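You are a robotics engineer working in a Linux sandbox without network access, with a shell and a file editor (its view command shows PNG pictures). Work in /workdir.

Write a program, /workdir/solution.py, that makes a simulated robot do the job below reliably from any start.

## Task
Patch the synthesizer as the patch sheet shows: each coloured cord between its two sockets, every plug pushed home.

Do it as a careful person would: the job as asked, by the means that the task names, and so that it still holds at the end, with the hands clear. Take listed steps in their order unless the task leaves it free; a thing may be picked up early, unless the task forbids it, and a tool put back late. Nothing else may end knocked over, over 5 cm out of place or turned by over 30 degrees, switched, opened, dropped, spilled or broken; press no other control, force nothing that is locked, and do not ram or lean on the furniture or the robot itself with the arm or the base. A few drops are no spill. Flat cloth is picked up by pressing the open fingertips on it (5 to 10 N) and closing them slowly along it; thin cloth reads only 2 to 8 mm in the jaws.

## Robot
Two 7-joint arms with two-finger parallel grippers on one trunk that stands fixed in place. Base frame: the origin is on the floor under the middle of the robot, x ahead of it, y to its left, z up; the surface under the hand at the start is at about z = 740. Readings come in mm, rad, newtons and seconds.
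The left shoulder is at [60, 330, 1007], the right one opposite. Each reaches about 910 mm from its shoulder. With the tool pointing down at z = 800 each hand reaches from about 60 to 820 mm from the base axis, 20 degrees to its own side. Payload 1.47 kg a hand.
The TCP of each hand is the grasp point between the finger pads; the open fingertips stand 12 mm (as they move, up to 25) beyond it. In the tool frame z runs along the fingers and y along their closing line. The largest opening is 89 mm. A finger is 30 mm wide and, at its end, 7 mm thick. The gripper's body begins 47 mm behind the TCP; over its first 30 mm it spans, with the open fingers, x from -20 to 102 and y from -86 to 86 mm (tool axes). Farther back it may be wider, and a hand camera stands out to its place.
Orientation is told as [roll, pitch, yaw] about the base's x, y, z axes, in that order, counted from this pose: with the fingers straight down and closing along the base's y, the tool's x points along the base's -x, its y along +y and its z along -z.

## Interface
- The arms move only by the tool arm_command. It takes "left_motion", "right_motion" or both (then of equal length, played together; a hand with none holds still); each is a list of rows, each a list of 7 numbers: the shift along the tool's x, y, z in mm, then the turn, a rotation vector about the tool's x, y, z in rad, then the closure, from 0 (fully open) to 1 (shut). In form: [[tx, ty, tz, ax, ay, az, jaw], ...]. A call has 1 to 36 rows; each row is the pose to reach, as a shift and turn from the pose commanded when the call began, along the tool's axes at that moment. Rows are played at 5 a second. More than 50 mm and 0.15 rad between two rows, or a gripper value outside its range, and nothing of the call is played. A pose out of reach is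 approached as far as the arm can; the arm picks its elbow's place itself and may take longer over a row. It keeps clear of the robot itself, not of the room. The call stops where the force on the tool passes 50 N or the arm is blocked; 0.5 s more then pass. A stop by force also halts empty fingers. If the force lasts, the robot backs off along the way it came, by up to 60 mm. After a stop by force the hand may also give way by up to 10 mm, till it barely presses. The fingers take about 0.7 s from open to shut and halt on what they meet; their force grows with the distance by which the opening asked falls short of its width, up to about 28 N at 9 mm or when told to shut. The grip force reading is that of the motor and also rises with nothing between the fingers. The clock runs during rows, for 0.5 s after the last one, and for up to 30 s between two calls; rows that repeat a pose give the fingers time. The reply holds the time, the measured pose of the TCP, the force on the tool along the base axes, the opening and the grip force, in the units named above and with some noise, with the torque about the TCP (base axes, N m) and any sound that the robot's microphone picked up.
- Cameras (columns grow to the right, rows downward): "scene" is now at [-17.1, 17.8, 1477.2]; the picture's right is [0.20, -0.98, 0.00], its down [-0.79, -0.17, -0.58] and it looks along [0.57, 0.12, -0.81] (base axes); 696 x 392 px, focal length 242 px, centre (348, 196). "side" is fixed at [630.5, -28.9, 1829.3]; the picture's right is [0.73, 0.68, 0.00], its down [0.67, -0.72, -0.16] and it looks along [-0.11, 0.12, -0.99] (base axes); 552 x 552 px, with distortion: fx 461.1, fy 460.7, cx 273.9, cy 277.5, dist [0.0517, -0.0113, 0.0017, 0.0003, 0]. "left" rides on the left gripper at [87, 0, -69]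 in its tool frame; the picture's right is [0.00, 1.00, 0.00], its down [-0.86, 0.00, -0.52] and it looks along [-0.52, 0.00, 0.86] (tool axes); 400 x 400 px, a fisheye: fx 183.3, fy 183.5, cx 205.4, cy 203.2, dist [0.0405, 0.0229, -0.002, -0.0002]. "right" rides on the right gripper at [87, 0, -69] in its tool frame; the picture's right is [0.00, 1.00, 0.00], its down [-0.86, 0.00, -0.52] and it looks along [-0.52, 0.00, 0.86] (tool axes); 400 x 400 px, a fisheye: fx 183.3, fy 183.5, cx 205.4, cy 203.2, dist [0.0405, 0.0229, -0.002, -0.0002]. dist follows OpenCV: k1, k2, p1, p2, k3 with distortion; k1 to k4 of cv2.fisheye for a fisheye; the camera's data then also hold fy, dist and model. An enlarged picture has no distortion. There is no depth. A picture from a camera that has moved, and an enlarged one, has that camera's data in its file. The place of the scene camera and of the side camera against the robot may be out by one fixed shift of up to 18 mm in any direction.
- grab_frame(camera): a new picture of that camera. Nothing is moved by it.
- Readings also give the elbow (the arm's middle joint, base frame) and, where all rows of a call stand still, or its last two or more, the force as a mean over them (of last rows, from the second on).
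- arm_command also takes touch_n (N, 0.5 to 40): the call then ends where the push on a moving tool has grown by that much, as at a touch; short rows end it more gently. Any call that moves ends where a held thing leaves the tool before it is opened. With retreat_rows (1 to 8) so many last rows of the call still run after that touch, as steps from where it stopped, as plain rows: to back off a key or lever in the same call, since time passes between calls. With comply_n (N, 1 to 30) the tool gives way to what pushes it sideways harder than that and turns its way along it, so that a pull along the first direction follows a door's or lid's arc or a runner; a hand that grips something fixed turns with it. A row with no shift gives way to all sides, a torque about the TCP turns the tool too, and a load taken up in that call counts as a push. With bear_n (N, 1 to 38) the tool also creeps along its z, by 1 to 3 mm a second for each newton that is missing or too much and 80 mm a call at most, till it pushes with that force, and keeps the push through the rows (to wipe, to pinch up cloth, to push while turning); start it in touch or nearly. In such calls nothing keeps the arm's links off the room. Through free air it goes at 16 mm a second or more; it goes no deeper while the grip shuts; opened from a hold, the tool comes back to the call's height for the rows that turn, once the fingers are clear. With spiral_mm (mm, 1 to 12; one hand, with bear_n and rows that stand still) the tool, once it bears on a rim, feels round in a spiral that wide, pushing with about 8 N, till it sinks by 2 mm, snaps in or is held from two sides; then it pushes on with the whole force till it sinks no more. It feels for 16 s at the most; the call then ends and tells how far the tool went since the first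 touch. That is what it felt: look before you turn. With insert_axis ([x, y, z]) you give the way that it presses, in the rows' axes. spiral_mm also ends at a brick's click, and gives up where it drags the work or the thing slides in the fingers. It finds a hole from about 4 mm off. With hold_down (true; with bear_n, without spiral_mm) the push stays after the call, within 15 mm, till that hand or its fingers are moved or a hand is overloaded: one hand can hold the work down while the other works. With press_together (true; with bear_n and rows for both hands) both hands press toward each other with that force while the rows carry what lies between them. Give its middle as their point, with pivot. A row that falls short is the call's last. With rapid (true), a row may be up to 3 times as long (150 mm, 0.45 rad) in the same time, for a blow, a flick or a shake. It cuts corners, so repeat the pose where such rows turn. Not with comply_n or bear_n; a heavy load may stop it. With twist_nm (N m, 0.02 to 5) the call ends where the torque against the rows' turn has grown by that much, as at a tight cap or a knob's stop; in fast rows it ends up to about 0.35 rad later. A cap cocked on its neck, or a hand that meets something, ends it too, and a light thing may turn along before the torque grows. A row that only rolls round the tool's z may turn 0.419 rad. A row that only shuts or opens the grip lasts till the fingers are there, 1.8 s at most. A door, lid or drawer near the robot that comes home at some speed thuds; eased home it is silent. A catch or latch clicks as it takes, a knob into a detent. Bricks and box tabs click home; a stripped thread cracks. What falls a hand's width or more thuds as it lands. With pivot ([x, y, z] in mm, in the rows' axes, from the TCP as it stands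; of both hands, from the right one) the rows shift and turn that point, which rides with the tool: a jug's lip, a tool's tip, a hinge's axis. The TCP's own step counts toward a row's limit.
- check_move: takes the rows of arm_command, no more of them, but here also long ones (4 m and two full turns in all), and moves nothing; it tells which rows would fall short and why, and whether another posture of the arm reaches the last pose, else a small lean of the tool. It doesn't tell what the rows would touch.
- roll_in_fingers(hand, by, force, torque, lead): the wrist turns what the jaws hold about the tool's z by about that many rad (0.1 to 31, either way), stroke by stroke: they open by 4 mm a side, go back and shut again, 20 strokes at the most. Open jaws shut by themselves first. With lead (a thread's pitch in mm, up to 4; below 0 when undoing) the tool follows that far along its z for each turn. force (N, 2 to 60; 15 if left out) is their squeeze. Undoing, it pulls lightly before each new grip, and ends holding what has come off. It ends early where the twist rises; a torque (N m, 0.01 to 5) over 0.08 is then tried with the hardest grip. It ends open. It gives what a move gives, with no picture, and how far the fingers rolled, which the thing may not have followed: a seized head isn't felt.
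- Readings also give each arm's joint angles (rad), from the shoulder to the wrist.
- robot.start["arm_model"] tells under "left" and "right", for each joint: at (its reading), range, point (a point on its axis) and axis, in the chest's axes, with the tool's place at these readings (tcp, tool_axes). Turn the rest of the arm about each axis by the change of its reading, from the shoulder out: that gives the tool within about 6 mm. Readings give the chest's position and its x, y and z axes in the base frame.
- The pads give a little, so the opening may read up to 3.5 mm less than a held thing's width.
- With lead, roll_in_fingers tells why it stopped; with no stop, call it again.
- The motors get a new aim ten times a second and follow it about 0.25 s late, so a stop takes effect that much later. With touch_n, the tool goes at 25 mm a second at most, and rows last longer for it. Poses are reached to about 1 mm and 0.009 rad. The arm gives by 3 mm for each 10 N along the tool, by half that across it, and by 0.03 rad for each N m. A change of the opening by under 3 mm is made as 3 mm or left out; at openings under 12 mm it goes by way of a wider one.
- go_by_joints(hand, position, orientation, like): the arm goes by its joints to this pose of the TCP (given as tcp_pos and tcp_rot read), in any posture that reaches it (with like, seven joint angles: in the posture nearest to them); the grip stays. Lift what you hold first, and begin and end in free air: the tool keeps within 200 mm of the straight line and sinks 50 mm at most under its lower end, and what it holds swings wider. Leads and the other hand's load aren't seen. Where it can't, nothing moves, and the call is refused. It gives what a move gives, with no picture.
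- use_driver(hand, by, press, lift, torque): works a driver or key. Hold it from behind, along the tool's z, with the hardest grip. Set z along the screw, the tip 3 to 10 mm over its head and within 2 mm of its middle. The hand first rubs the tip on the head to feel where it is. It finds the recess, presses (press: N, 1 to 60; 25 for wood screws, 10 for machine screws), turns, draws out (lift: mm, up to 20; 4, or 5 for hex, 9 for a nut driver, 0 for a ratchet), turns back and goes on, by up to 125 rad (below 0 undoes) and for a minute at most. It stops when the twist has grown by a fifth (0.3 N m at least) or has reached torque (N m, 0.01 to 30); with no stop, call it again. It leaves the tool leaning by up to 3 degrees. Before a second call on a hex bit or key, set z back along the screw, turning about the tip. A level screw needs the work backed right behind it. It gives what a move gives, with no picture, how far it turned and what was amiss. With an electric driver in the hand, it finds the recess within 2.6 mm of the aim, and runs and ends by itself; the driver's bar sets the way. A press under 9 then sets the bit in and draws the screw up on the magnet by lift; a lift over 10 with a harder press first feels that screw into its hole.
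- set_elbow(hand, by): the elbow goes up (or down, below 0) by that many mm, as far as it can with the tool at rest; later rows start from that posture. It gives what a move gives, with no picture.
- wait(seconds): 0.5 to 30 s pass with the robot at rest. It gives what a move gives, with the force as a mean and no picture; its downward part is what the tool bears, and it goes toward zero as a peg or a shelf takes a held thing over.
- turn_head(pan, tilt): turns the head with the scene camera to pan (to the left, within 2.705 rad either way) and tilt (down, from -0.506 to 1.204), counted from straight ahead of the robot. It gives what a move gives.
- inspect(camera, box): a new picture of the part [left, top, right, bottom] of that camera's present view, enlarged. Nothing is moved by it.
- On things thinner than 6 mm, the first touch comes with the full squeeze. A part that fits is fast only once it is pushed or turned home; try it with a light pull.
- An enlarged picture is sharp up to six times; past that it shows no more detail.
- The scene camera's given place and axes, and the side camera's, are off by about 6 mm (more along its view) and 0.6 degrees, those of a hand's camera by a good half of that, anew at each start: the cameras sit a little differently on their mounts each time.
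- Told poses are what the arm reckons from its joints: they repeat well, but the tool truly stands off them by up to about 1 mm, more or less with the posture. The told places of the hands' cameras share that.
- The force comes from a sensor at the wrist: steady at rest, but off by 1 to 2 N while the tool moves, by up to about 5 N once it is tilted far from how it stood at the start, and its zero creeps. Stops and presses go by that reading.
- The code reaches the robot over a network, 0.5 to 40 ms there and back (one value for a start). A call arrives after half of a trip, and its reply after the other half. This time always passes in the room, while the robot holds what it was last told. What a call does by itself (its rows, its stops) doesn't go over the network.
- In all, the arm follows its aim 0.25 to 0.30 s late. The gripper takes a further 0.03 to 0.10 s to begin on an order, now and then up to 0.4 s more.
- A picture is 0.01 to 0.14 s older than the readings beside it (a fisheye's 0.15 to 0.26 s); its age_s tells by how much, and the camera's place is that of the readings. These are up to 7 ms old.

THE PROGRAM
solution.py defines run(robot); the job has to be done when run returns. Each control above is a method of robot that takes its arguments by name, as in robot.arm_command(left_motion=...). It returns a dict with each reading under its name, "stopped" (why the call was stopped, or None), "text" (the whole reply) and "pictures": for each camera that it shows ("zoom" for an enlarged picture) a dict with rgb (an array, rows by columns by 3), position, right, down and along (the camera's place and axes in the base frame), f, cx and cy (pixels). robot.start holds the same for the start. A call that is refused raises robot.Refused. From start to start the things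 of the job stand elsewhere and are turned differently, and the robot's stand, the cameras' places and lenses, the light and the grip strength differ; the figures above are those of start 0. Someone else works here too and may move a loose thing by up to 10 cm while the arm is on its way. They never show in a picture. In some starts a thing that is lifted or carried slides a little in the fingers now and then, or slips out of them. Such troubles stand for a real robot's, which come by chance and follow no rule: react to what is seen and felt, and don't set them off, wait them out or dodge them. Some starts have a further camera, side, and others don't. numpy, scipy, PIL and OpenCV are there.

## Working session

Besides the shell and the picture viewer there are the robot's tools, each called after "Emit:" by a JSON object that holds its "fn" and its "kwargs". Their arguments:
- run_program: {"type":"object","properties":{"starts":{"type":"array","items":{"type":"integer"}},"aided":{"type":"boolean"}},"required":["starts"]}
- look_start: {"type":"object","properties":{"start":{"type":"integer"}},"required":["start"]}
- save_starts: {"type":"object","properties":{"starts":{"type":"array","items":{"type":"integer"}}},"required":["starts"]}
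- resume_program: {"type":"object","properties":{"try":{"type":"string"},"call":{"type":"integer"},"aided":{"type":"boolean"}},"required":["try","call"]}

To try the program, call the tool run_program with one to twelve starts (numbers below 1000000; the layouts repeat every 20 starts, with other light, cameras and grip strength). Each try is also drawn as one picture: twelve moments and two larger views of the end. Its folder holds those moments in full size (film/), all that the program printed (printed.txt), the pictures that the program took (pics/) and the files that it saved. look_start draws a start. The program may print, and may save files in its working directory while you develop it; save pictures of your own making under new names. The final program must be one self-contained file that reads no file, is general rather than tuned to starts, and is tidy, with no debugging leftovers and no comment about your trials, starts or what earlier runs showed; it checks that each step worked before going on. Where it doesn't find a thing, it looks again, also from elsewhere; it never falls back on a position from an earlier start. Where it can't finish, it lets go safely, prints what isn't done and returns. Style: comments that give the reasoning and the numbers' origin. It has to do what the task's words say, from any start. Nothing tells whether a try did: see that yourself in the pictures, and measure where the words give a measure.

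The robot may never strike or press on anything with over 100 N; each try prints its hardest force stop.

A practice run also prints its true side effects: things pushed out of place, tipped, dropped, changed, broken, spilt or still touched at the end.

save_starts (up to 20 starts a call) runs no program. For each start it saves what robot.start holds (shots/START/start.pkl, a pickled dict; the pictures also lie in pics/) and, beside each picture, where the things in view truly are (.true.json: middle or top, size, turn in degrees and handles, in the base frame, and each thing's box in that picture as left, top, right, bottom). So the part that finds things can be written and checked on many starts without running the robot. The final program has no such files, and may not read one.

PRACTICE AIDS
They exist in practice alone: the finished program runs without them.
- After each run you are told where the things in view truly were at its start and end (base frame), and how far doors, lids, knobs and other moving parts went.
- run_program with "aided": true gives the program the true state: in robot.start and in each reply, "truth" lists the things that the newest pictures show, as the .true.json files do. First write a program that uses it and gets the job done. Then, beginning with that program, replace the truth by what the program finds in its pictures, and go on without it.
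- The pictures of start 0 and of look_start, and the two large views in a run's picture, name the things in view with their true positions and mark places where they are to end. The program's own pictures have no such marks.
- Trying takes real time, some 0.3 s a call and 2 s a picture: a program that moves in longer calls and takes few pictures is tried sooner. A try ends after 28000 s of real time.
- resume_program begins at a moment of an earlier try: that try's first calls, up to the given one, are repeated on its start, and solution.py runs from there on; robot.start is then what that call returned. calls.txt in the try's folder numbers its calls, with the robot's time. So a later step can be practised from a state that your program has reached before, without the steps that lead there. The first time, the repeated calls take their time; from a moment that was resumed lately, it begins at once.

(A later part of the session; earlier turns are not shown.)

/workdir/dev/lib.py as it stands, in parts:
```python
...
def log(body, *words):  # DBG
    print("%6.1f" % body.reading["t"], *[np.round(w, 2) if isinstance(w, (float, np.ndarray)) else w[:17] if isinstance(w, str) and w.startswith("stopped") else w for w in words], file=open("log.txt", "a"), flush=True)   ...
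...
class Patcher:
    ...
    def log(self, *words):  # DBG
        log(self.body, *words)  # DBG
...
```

View /workdir/dev/a.png

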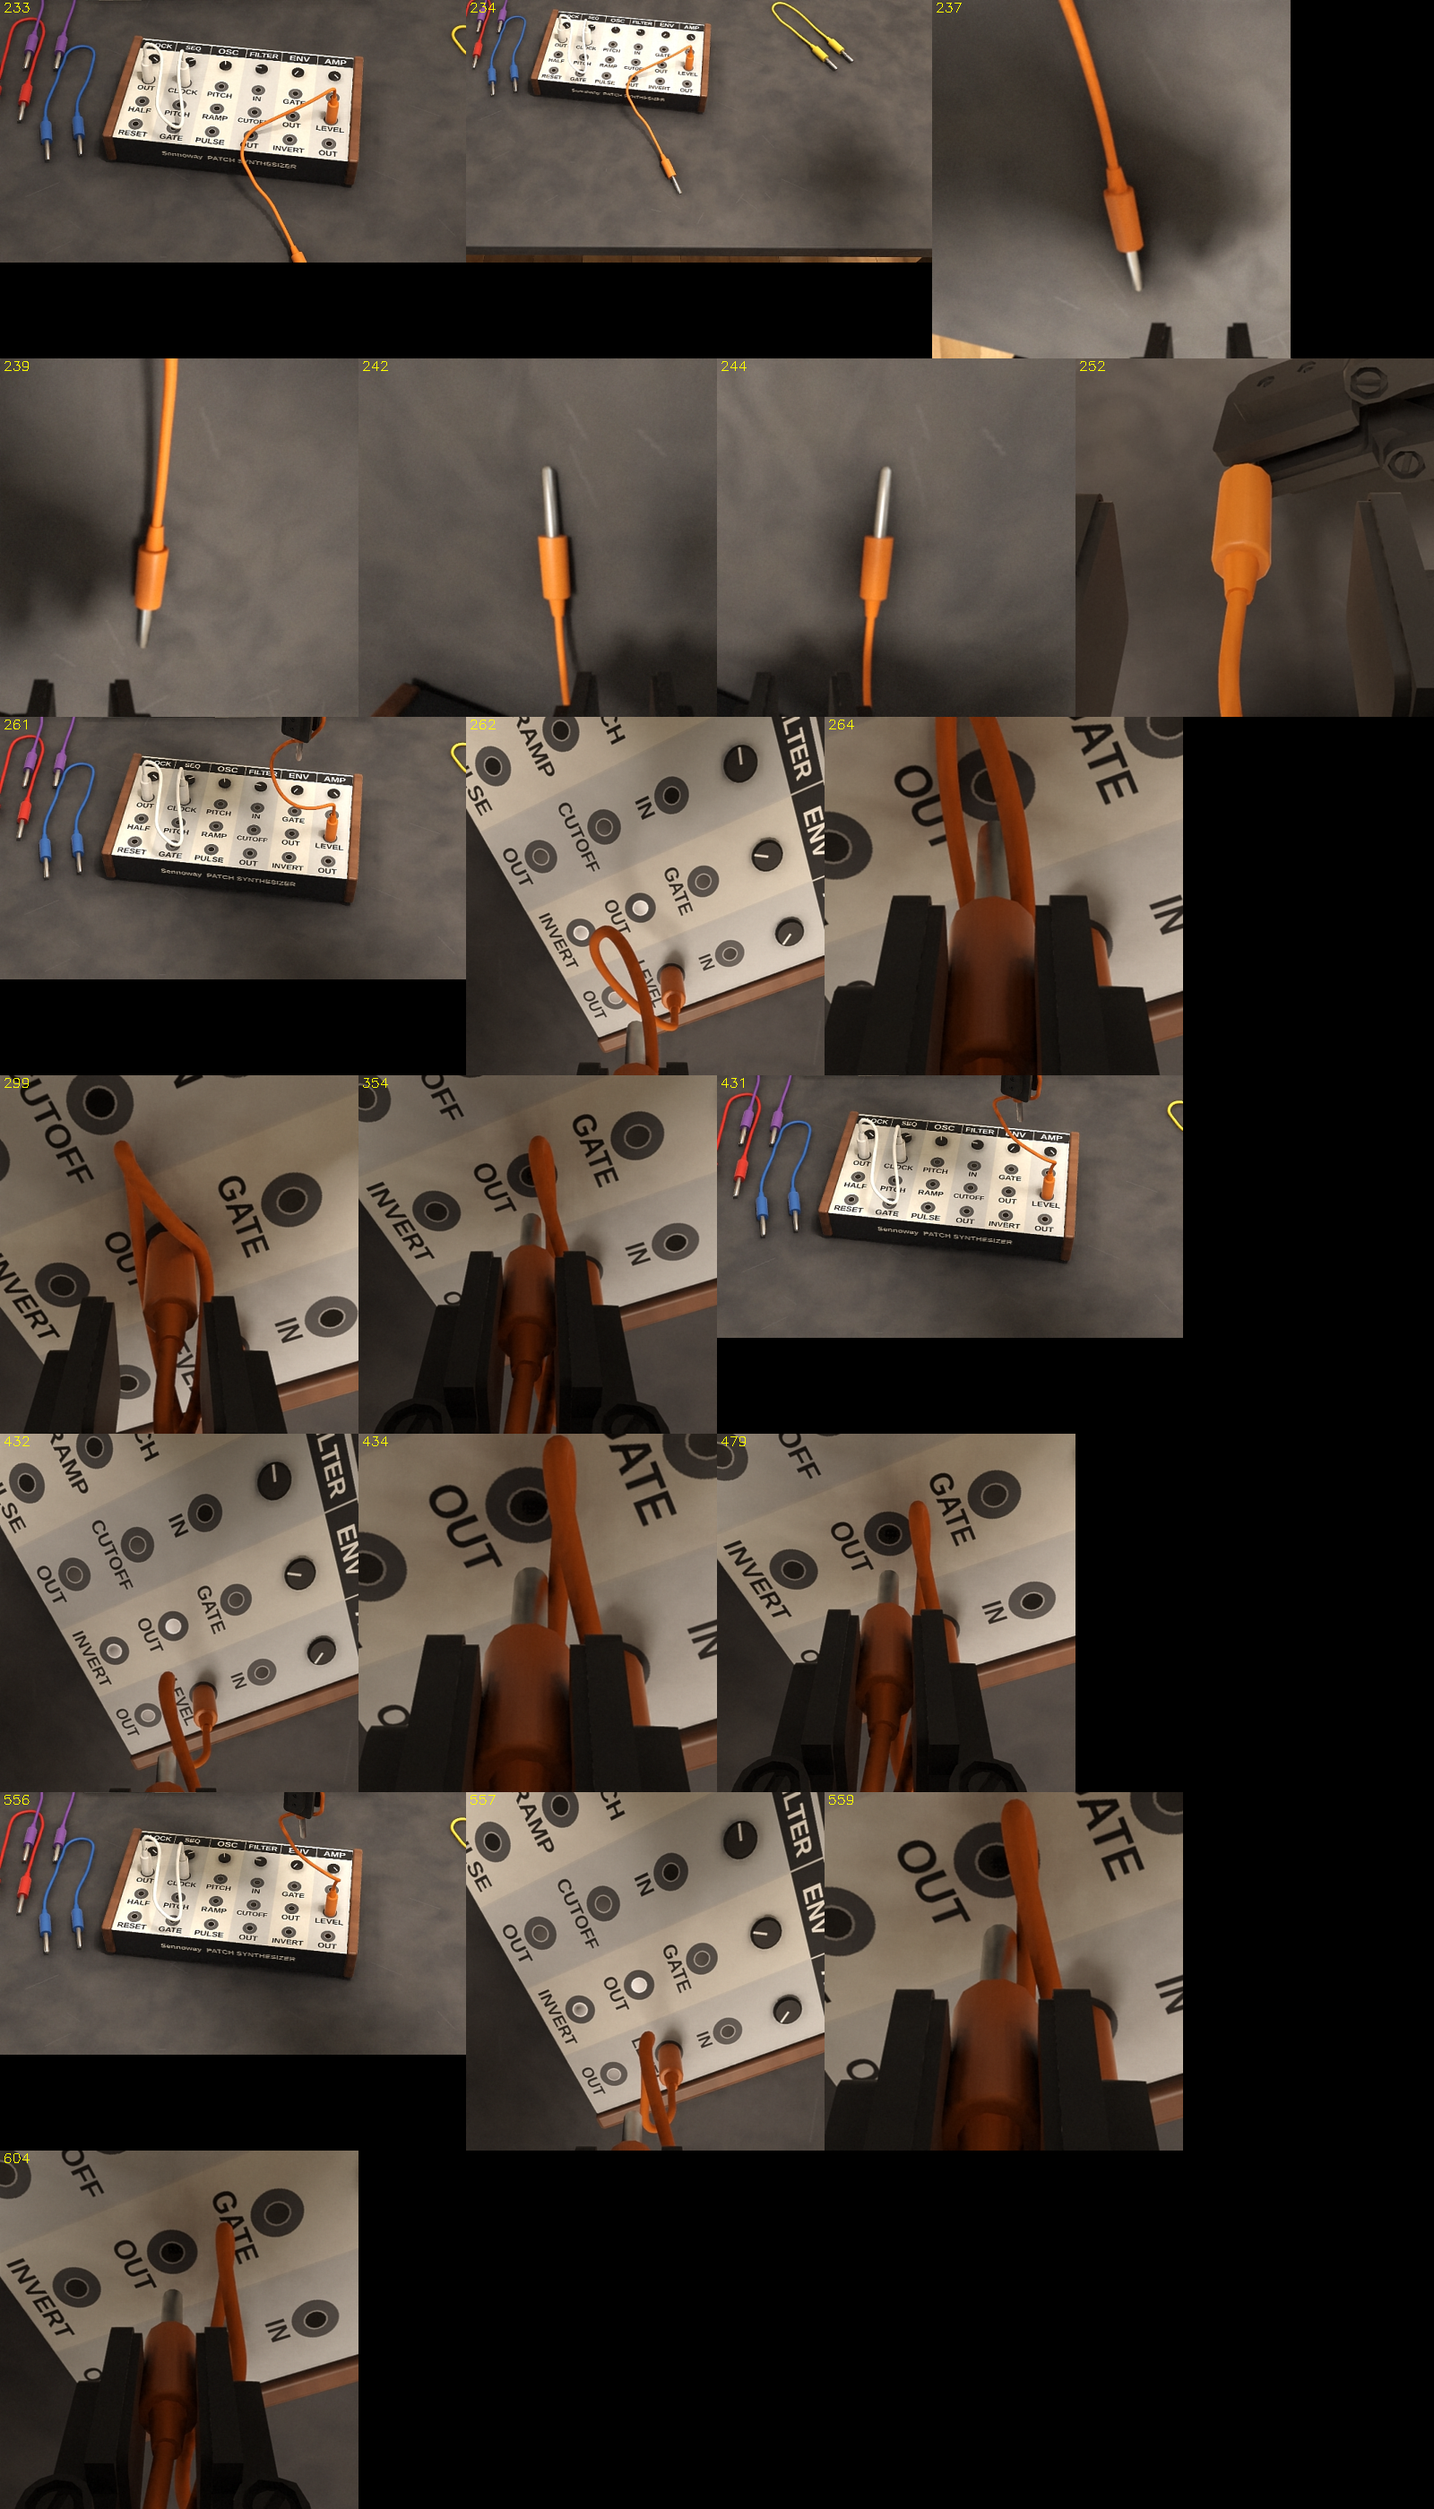

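```bash
cd /workdir; grep -v "nudge\|brush\|stop left 2\|stop right 2\|track\|aligned\|hover\|ring\|heard" runs/054_start74/log.txt | awk '$1>1400' | grep -i "orange\|TROUBLE\|AGAIN\|UNPLUG\|scan\|stop \|examine\|plan " | cut -c1-200 | head -110
```

```text
1403.8 AGAIN
1416.2 TROUBLE the orange plug did not go home
1437.8 scan o(520,-12,66|0.67)
1437.8 UNPLUG orange (1, 5) {}
1458.6 stop left None [584.6 -98.7 848.4] [ 2.9  -3.16 11.8 ] [ 1.  -0.5 -0.7]   [ 0.65  0.85  0.06  1.14 -0.04  1.15  0.01]
1520.9 scan y(651,-360,-150|0.89) r(647,333,-179|0.89) b(585,253,-168|0.88) r(648,293,-179|0.88) o(411,30,170|0.87) o(477,161,-174|0.86) y(671,-394,-150|0.85) g(721,450,-170|0.83) p(741,262,180|0.82) 
1520.9 PLAN red (1, 1) left c37.2 f1
1530.2 examine [649.06 332.17 749.46] [-1.   -0.04  0.03] 0.99 moved [ 2.13 -0.93  2.46] None
1530.2 plan (1, 1) c9.0 [ 0.1  0.  -1. ] [ 380.  220. 1020.] 120.0 0.45 0.0 20.0 30.0 tw 0.0
1633.4 scan r(412,145,138|0.97)
1633.4 PLAN red (0, 2) right c34.7 f1
1641.1 examine [411.92 145.74 748.22] [-0.75  0.66  0.02] 1.0 moved [0.05 1.22 1.22] None
1641.1 plan (0, 2) c5.1 [ 0. -0. -1.] [445.29  28.03 900.  ] -160.0 2.69 0.0 -20.0 120.0 tw -37.18
1718.5 scan y(652,-360,-150|0.91) y(671,-394,-151|0.89) b(585,252,-168|0.88) o(477,161,-174|0.88) o(411,30,171|0.87) p(655,294,-123|0.85) p(708,271,-113|0.84) g(721,450,-170|0.82) g(713,489,-170|0.82)
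1718.5 PLAN orange (1, 4) left c45.4 f1
1728.9 examine [477.98 161.64 748.57] [-0.99 -0.11  0.05] 0.97 moved [0.82 0.38 1.57] None
1728.9 plan (1, 4) c9.3 [ 0.  0. -1.] [ 380.   75. 1020.] 150.0 0.45 0.0 60.0 30.0 tw 0.0
1829.7 scan 
1829.7 UNPLUG orange (1, 4) {}
1908.9 scan o(446,205,119|0.94) y(651,-360,-150|0.90) b(585,252,-169|0.89) y(671,-394,-151|0.86) p(655,294,-124|0.85) p(708,271,-113|0.84) g(721,450,-170|0.83) g(713,489,-170|0.81) o(402,91,24|0.78)
1908.9 PLAN orange (1, 5) left c41.6 f1
1917.8 examine [447.23 204.88 748.92] [-0.42  0.91 -0.05] 0.99 moved [ 0.94 -0.28  1.92] None
1917.8 plan (1, 5) c7.2 [ 0. -0. -1.] [ 440. -220. 1020.] 120.0 0.45 0.0 40.0 30.0 tw 0.0
2028.2 stop right 4 [583.5 -96.4 857. ] [  -0.45   -0.34 -133.  ] [ 1.3 -0.4 -2.4]  row 5 (right hand): the force on the tool changed by as much as was a
2043.3 scan o(496,-48,111|0.79) o(508,-99,-82|0.67)
2043.3 PLAN orange (1, 4) left c59.3 f1
2051.8 examine [496.37 -49.57 746.93] [-0.09  0.89 -0.45] 0.78 moved [ 0.51 -1.9  -0.07] None
2051.8 plan (1, 4) c32.6 [ 0.02 -0.25 -0.97] [453.47  12.58 900.  ] 174.38 -0.45 0.0 60.0 120.0 tw -70.8
2072.2 TROUBLE the left hand holds 0.0 mm, not the orange plug's 6.4
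2072.2 scan o(496,-48,111|0.76) o(508,-99,-82|0.62)
2072.2 PLAN orange (1, 4) left c73.7 f1
2082.8 examine [495.54 -49.31 743.42] [-0.07  0.86 -0.5 ] 0.78 moved [-0.19 -1.27 -3.58] None
2082.8 plan (1, 4) c32.4 [ 0.02 -0.3  -0.95] [423.86 -38.73 860.  ] -165.62 -0.45 0.0 160.0 120.0 tw 29.22
2102.6 TROUBLE the left hand holds 0.0 mm, not the orange plug's 6.4
2102.6 scan o(508,-98,-82|0.64)
2102.6 UNPLUG orange (1, 5) {}
2176.1 scan y(671,-394,-151|0.88) y(651,-360,-150|0.88) b(585,252,-168|0.88) p(655,294,-124|0.85) p(708,271,-113|0.84) g(721,450,-170|0.82) g(713,489,-170|0.82) o(391,-198,-136|0.79) o(538,663,4|0.50)
2176.1 PLAN purple (1, 3) left c51.7 f-1
2191.3 examine [710.24 269.84 746.36] [-0.38 -0.93 -0.02] 0.92 moved [ 1.84 -0.84 -0.64] None
2191.3 plan (1, 3) c13.7 [ 0.  0. -1.] [ 440.   75. 1020.] -30.0 -0.45 0.0 -20.0 30.0 tw 0.0
2210.3 stop left 5 [708.  265.  764.8] [16.51 41.72  0.  ] [-1.3 -0.7  1.8]  row 6 (left hand): the force on the tool changed by as much as was as
2325.9 scan p(373,23,-175|0.82)
2325.9 PLAN purple (1, 0) left c42.3 f1
2333.8 examine [372.07  24.52 747.77] [-1.   -0.08  0.02] 0.98 moved [-1.03  1.06  0.77] None
2333.8 plan (1, 0) c6.2 [-0.1  -0.01 -1.  ] [434.55  52.81 900.  ] 160.0 0.45 0.15 80.0 60.0 tw 21.46
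2416.0 scan y(652,-360,-149|0.94) b(582,252,-171|0.88) b(586,215,-174|0.88) y(671,-394,-151|0.88) g(721,450,-170|0.82) g(713,489,-170|0.81) o(390,-198,-137|0.74) o(538,663,4|0.51)
2416.0 PLAN orange (1, 5) right c50.2 f1
2426.8 examine [ 391.75 -194.62  745.51] [-0.64 -0.73 -0.23] 0.84 moved [ 1.39  2.94 -1.49] None
2426.8 plan (1, 4) c18.9 [-0.12 -0.14 -0.98] [ 440.  -75. 1020.] 30.0 -0.45 -0.3 40.0 30.0 tw 0.0
2450.1 TROUBLE the right hand holds 0.0 mm, not the orange plug's 6.4
2450.1 scan y(652,-360,-149|0.90) b(582,252,-171|0.88) b(586,215,-175|0.88) y(671,-394,-151|0.87) g(721,450,-170|0.82) g(713,489,-170|0.82) o(390,-198,-137|0.76) o(295,661,177|0.52)
2450.1 PLAN orange (1, 5) left c60.1 f1
2461.8 TROUBLE the orange plug is no longer where it lay
2470.6 scan y(652,-360,-150|0.92) b(582,252,-171|0.88) b(586,215,-175|0.88) y(671,-394,-151|0.84) g(714,489,-170|0.82) g(721,450,-170|0.82) o(391,-198,-136|0.76) o(539,663,5|0.53)
2470.6 PLAN orange (1, 4) left c61.2 f-1
2483.0 TROUBLE the orange plug is no longer where it lay
2492.0 scan y(651,-360,-150|0.92) b(582,252,-171|0.88) b(586,215,-175|0.88) y(671,-394,-151|0.88) g(721,450,-170|0.82) g(713,489,-170|0.81) o(391,-198,-137|0.75) o(424,-144,77|0.51)
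2492.0 PLAN orange (1, 4) left c62.1 f1
2502.4 examine [ 421.41 -156.18  747.89] [ 0.68  0.73 -0.02] 0.82 moved [ -3.03 -11.74   0.89] None
2502.4 plan (1, 5) c11.9 [-0. -0. -1.] [ 380.  -75. 1020.] 150.0 0.45 0.15 0.0 30.0 tw 0.0
2602.1 scan 
2602.1 UNPLUG orange (1, 5) {}
2621.4 stop left None [ 586.5 -100.8  855.6] [ 4.14 -4.33 21.3 ] [-0.4  0.4  2.9]   [ 0.68  0.85  0.02  1.11 -0.02  1.17  1.04]
2683.9 scan o(456,22,12|0.97) b(582,252,-171|0.88) b(586,215,-175|0.88) y(671,-394,-151|0.86) y(651,-359,-151|0.85) o(400,93,-99|0.83) g(721,450,-170|0.82) g(714,489,-170|0.82)
2683.9 PLAN orange (1, 5) right c41.0 f1
2695.4 examine [399.68  94.35 748.63] [-0.13 -0.99 -0.07] 0.76 moved [0.17 1.07 1.63] None
2695.4 plan (1, 5) c9.0 [ 0.  0. -1.] [ 440.  220. 1020.] 60.0 -0.45 0.0 20.0 30.0 tw 0.0
2741.2 stop left 7 [ 401.1  145.3 1038.1] [ 75.79 196.62  31.5 ] [0.4 0.2 0. ]  row 6 (left hand): the force on the tool changed by as much as was as
2794.9 stop left 10 [583.2 -87.7 831.5] [ 1.3 -1.1 11.7] [0.2 0.3 2.2]  row 7 (left hand): the force on the tool changed by as much as was as
2814.8 TROUBLE the orange plug does not sit straight in the jaws
2824.1 UNPLUG orange (1, 5) {(1, 5): 'orange'}
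2835.1 TROUBLE the fingers found no orange plug standing
2845.8 scan y(651,-359,-150|0.92) b(582,252,-171|0.88) b(586,215,-175|0.88) y(671,-394,-150|0.85) g(721,450,-170|0.82) g(713,489,-170|0.82) o(295,661,179|0.51) o(538,662,3|0.51)
2845.8 PLAN orange (1, 5) left c65.1 f1
2860.3 TROUBLE the orange plug is no longer where it lay
2871.6 scan y(651,-360,-150|0.91) b(582,252,-171|0.88) b(586,215,-175|0.88) y(671,-394,-152|0.86) g(721,450,-170|0.83) g(714,489,-170|0.82) o(538,663,5|0.51)
2871.6 PLAN blue (2, 2) left c68.3 f1
2882.9 examine [583.   252.12 747.74] [-0.99 -0.16 -0.03] 1.0 moved [ 1.25 -0.    0.74] None
2882.9 plan (2, 2) c11.3 [-0.1  -0.02 -1.  ] [ 380.  220. 1020.] 120.0 0.45 0.15 60.0 30.0 tw 0.0
3008.5 scan b(359,-12,-175|0.87)
3008.5 PLAN blue (0, 3) left c63.0 f1
3015.2 examine [357.41 -10.99 747.02] [-1.   -0.09  0.02] 1.0 moved [-1.55  1.42  0.02] None
3015.2 plan (0, 3) c6.7 [ 0.  0. -1.] [463.35 128.17 860.  ] 140.0 0.45 0.0 -20.0 120.0 tw 187.99
3101.5 scan y(652,-360,-149|0.91) y(671,-394,-151|0.90) g(721,450,-170|0.82) g(713,489,-170|0.81) o(538,663,4|0.52) o(295,661,178|0.51)
3101.5 PLAN green (2, 3) left c64.8 f1
3112.6 examine [722.48 448.14 746.91] [-0.98 -0.19  0.01] 0.97 moved [ 1.45 -1.79 -0.09] None
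3112.6 plan (2, 3) c6.4 [ 0.  0. -1.] [ 380.   75. 1020.] 150.0 0.45 0.0 40.0 30.0 tw 0.0
3227.6 scan g(340,-30,-155|0.84)
3227.6 PLAN green (0, 5) left c67.3 f1
3234.8 examine [338.08 -29.78 746.33] [-0.91 -0.41  0.  ] 0.98 moved [-2.1   0.56 -0.67] None
3234.8 plan (0, 5) c7.7 [ 0.  0. -1.] [472.54 146.15 900.  ] 120.0 0.45 0.0 -40.0 105.87 tw 198.98
3324.7 scan y(652,-360,-150|0.89) y(671,-394,-151|0.85) o(295,661,178|0.51) o(538,663,4|0.51)
3324.7 PLAN orange (1, 4) left c72.1 f1
3333.4 TROUBLE the orange plug is no longer where it lay
3342.9 scan y(651,-360,-150|0.92) y(671,-394,-151|0.89) o(538,663,4|0.51)
3342.9 PLAN yellow (2, 1) right c68.4 f1
3351.2 examine [ 648.95 -359.16  748.29] [-0.87 -0.49  0.02] 0.99 moved [-2.55  0.37  1.29] None
3351.2 plan (2, 1) c5.4 [ 0.  0. -1.] [ 380. -220. 1020.] -120.0 2.69 0.0 -20.0 30.0 tw 0.0
3480.1 AGAIN
3594.8 AGAIN
3709.3 scan y(417,25,-128|0.82)
3709.3 PLAN yellow (0, 4) right c67.3 f1
3717.9 examine [416.94  26.98 748.53] [-0.6  -0.8   0.03] 0.99 moved [0.05 1.74 1.53] None
3717.9 plan (0, 4) c4.6 [-0.06 -0.08 -1.  ] [438.11 -19.07 900.  ] -140.0 2.69 0.15 -60.0 60.0 tw -16.13
3792.7 scan o(538,662,3|0.51)
3792.7 PLAN orange (1, 4) left c77.4 f-1
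3802.0 TROUBLE the orange plug is no longer where it lay
3811.0 scan 
3817.4 scan 
3820.2 scan 
```

```bash
cd /workdir; python3 - <<'E'
import subprocess,re,cv2,numpy as np,glob,json,os
run='054_start74'
calls=[l.split() for l in open(f'runs/{run}/calls.txt')]
times=[float(c[1]) for c in calls if c[3]=='inspect']
nums=sorted(int(os.path.basename(f).split('_')[0]) for f in glob.glob(f'runs/{run}/pics/*zoom.png'))
steps=[float(l.split()[0]) for l in open(f'runs/{run}/log.txt') if '---- call' in l and float(l.split()[0])>1400]
ims=[]
for t in steps:
    n=[n for n,u in zip(nums,times) if u>=t-0.05][0]
    f=glob.glob(f'runs/{run}/pics/*{n}_zoom.png'); f=[x for x in f if int(os.path.basename(x).split('_')[0])==n][0]
    im=cv2.resize(cv2.imread(f),(380,280)); cv2.putText(im,str(t),(3,18),0,0.6,(0,255,255),2); ims.append(im)
while len(ims)%5: ims.append(0*ims[0])
cv2.imwrite('dev/a.png',np.vstack([np.hstack(ims[i:i+5]) for i in range(0,len(ims),5)]))
E
```

```text
(no output)
```

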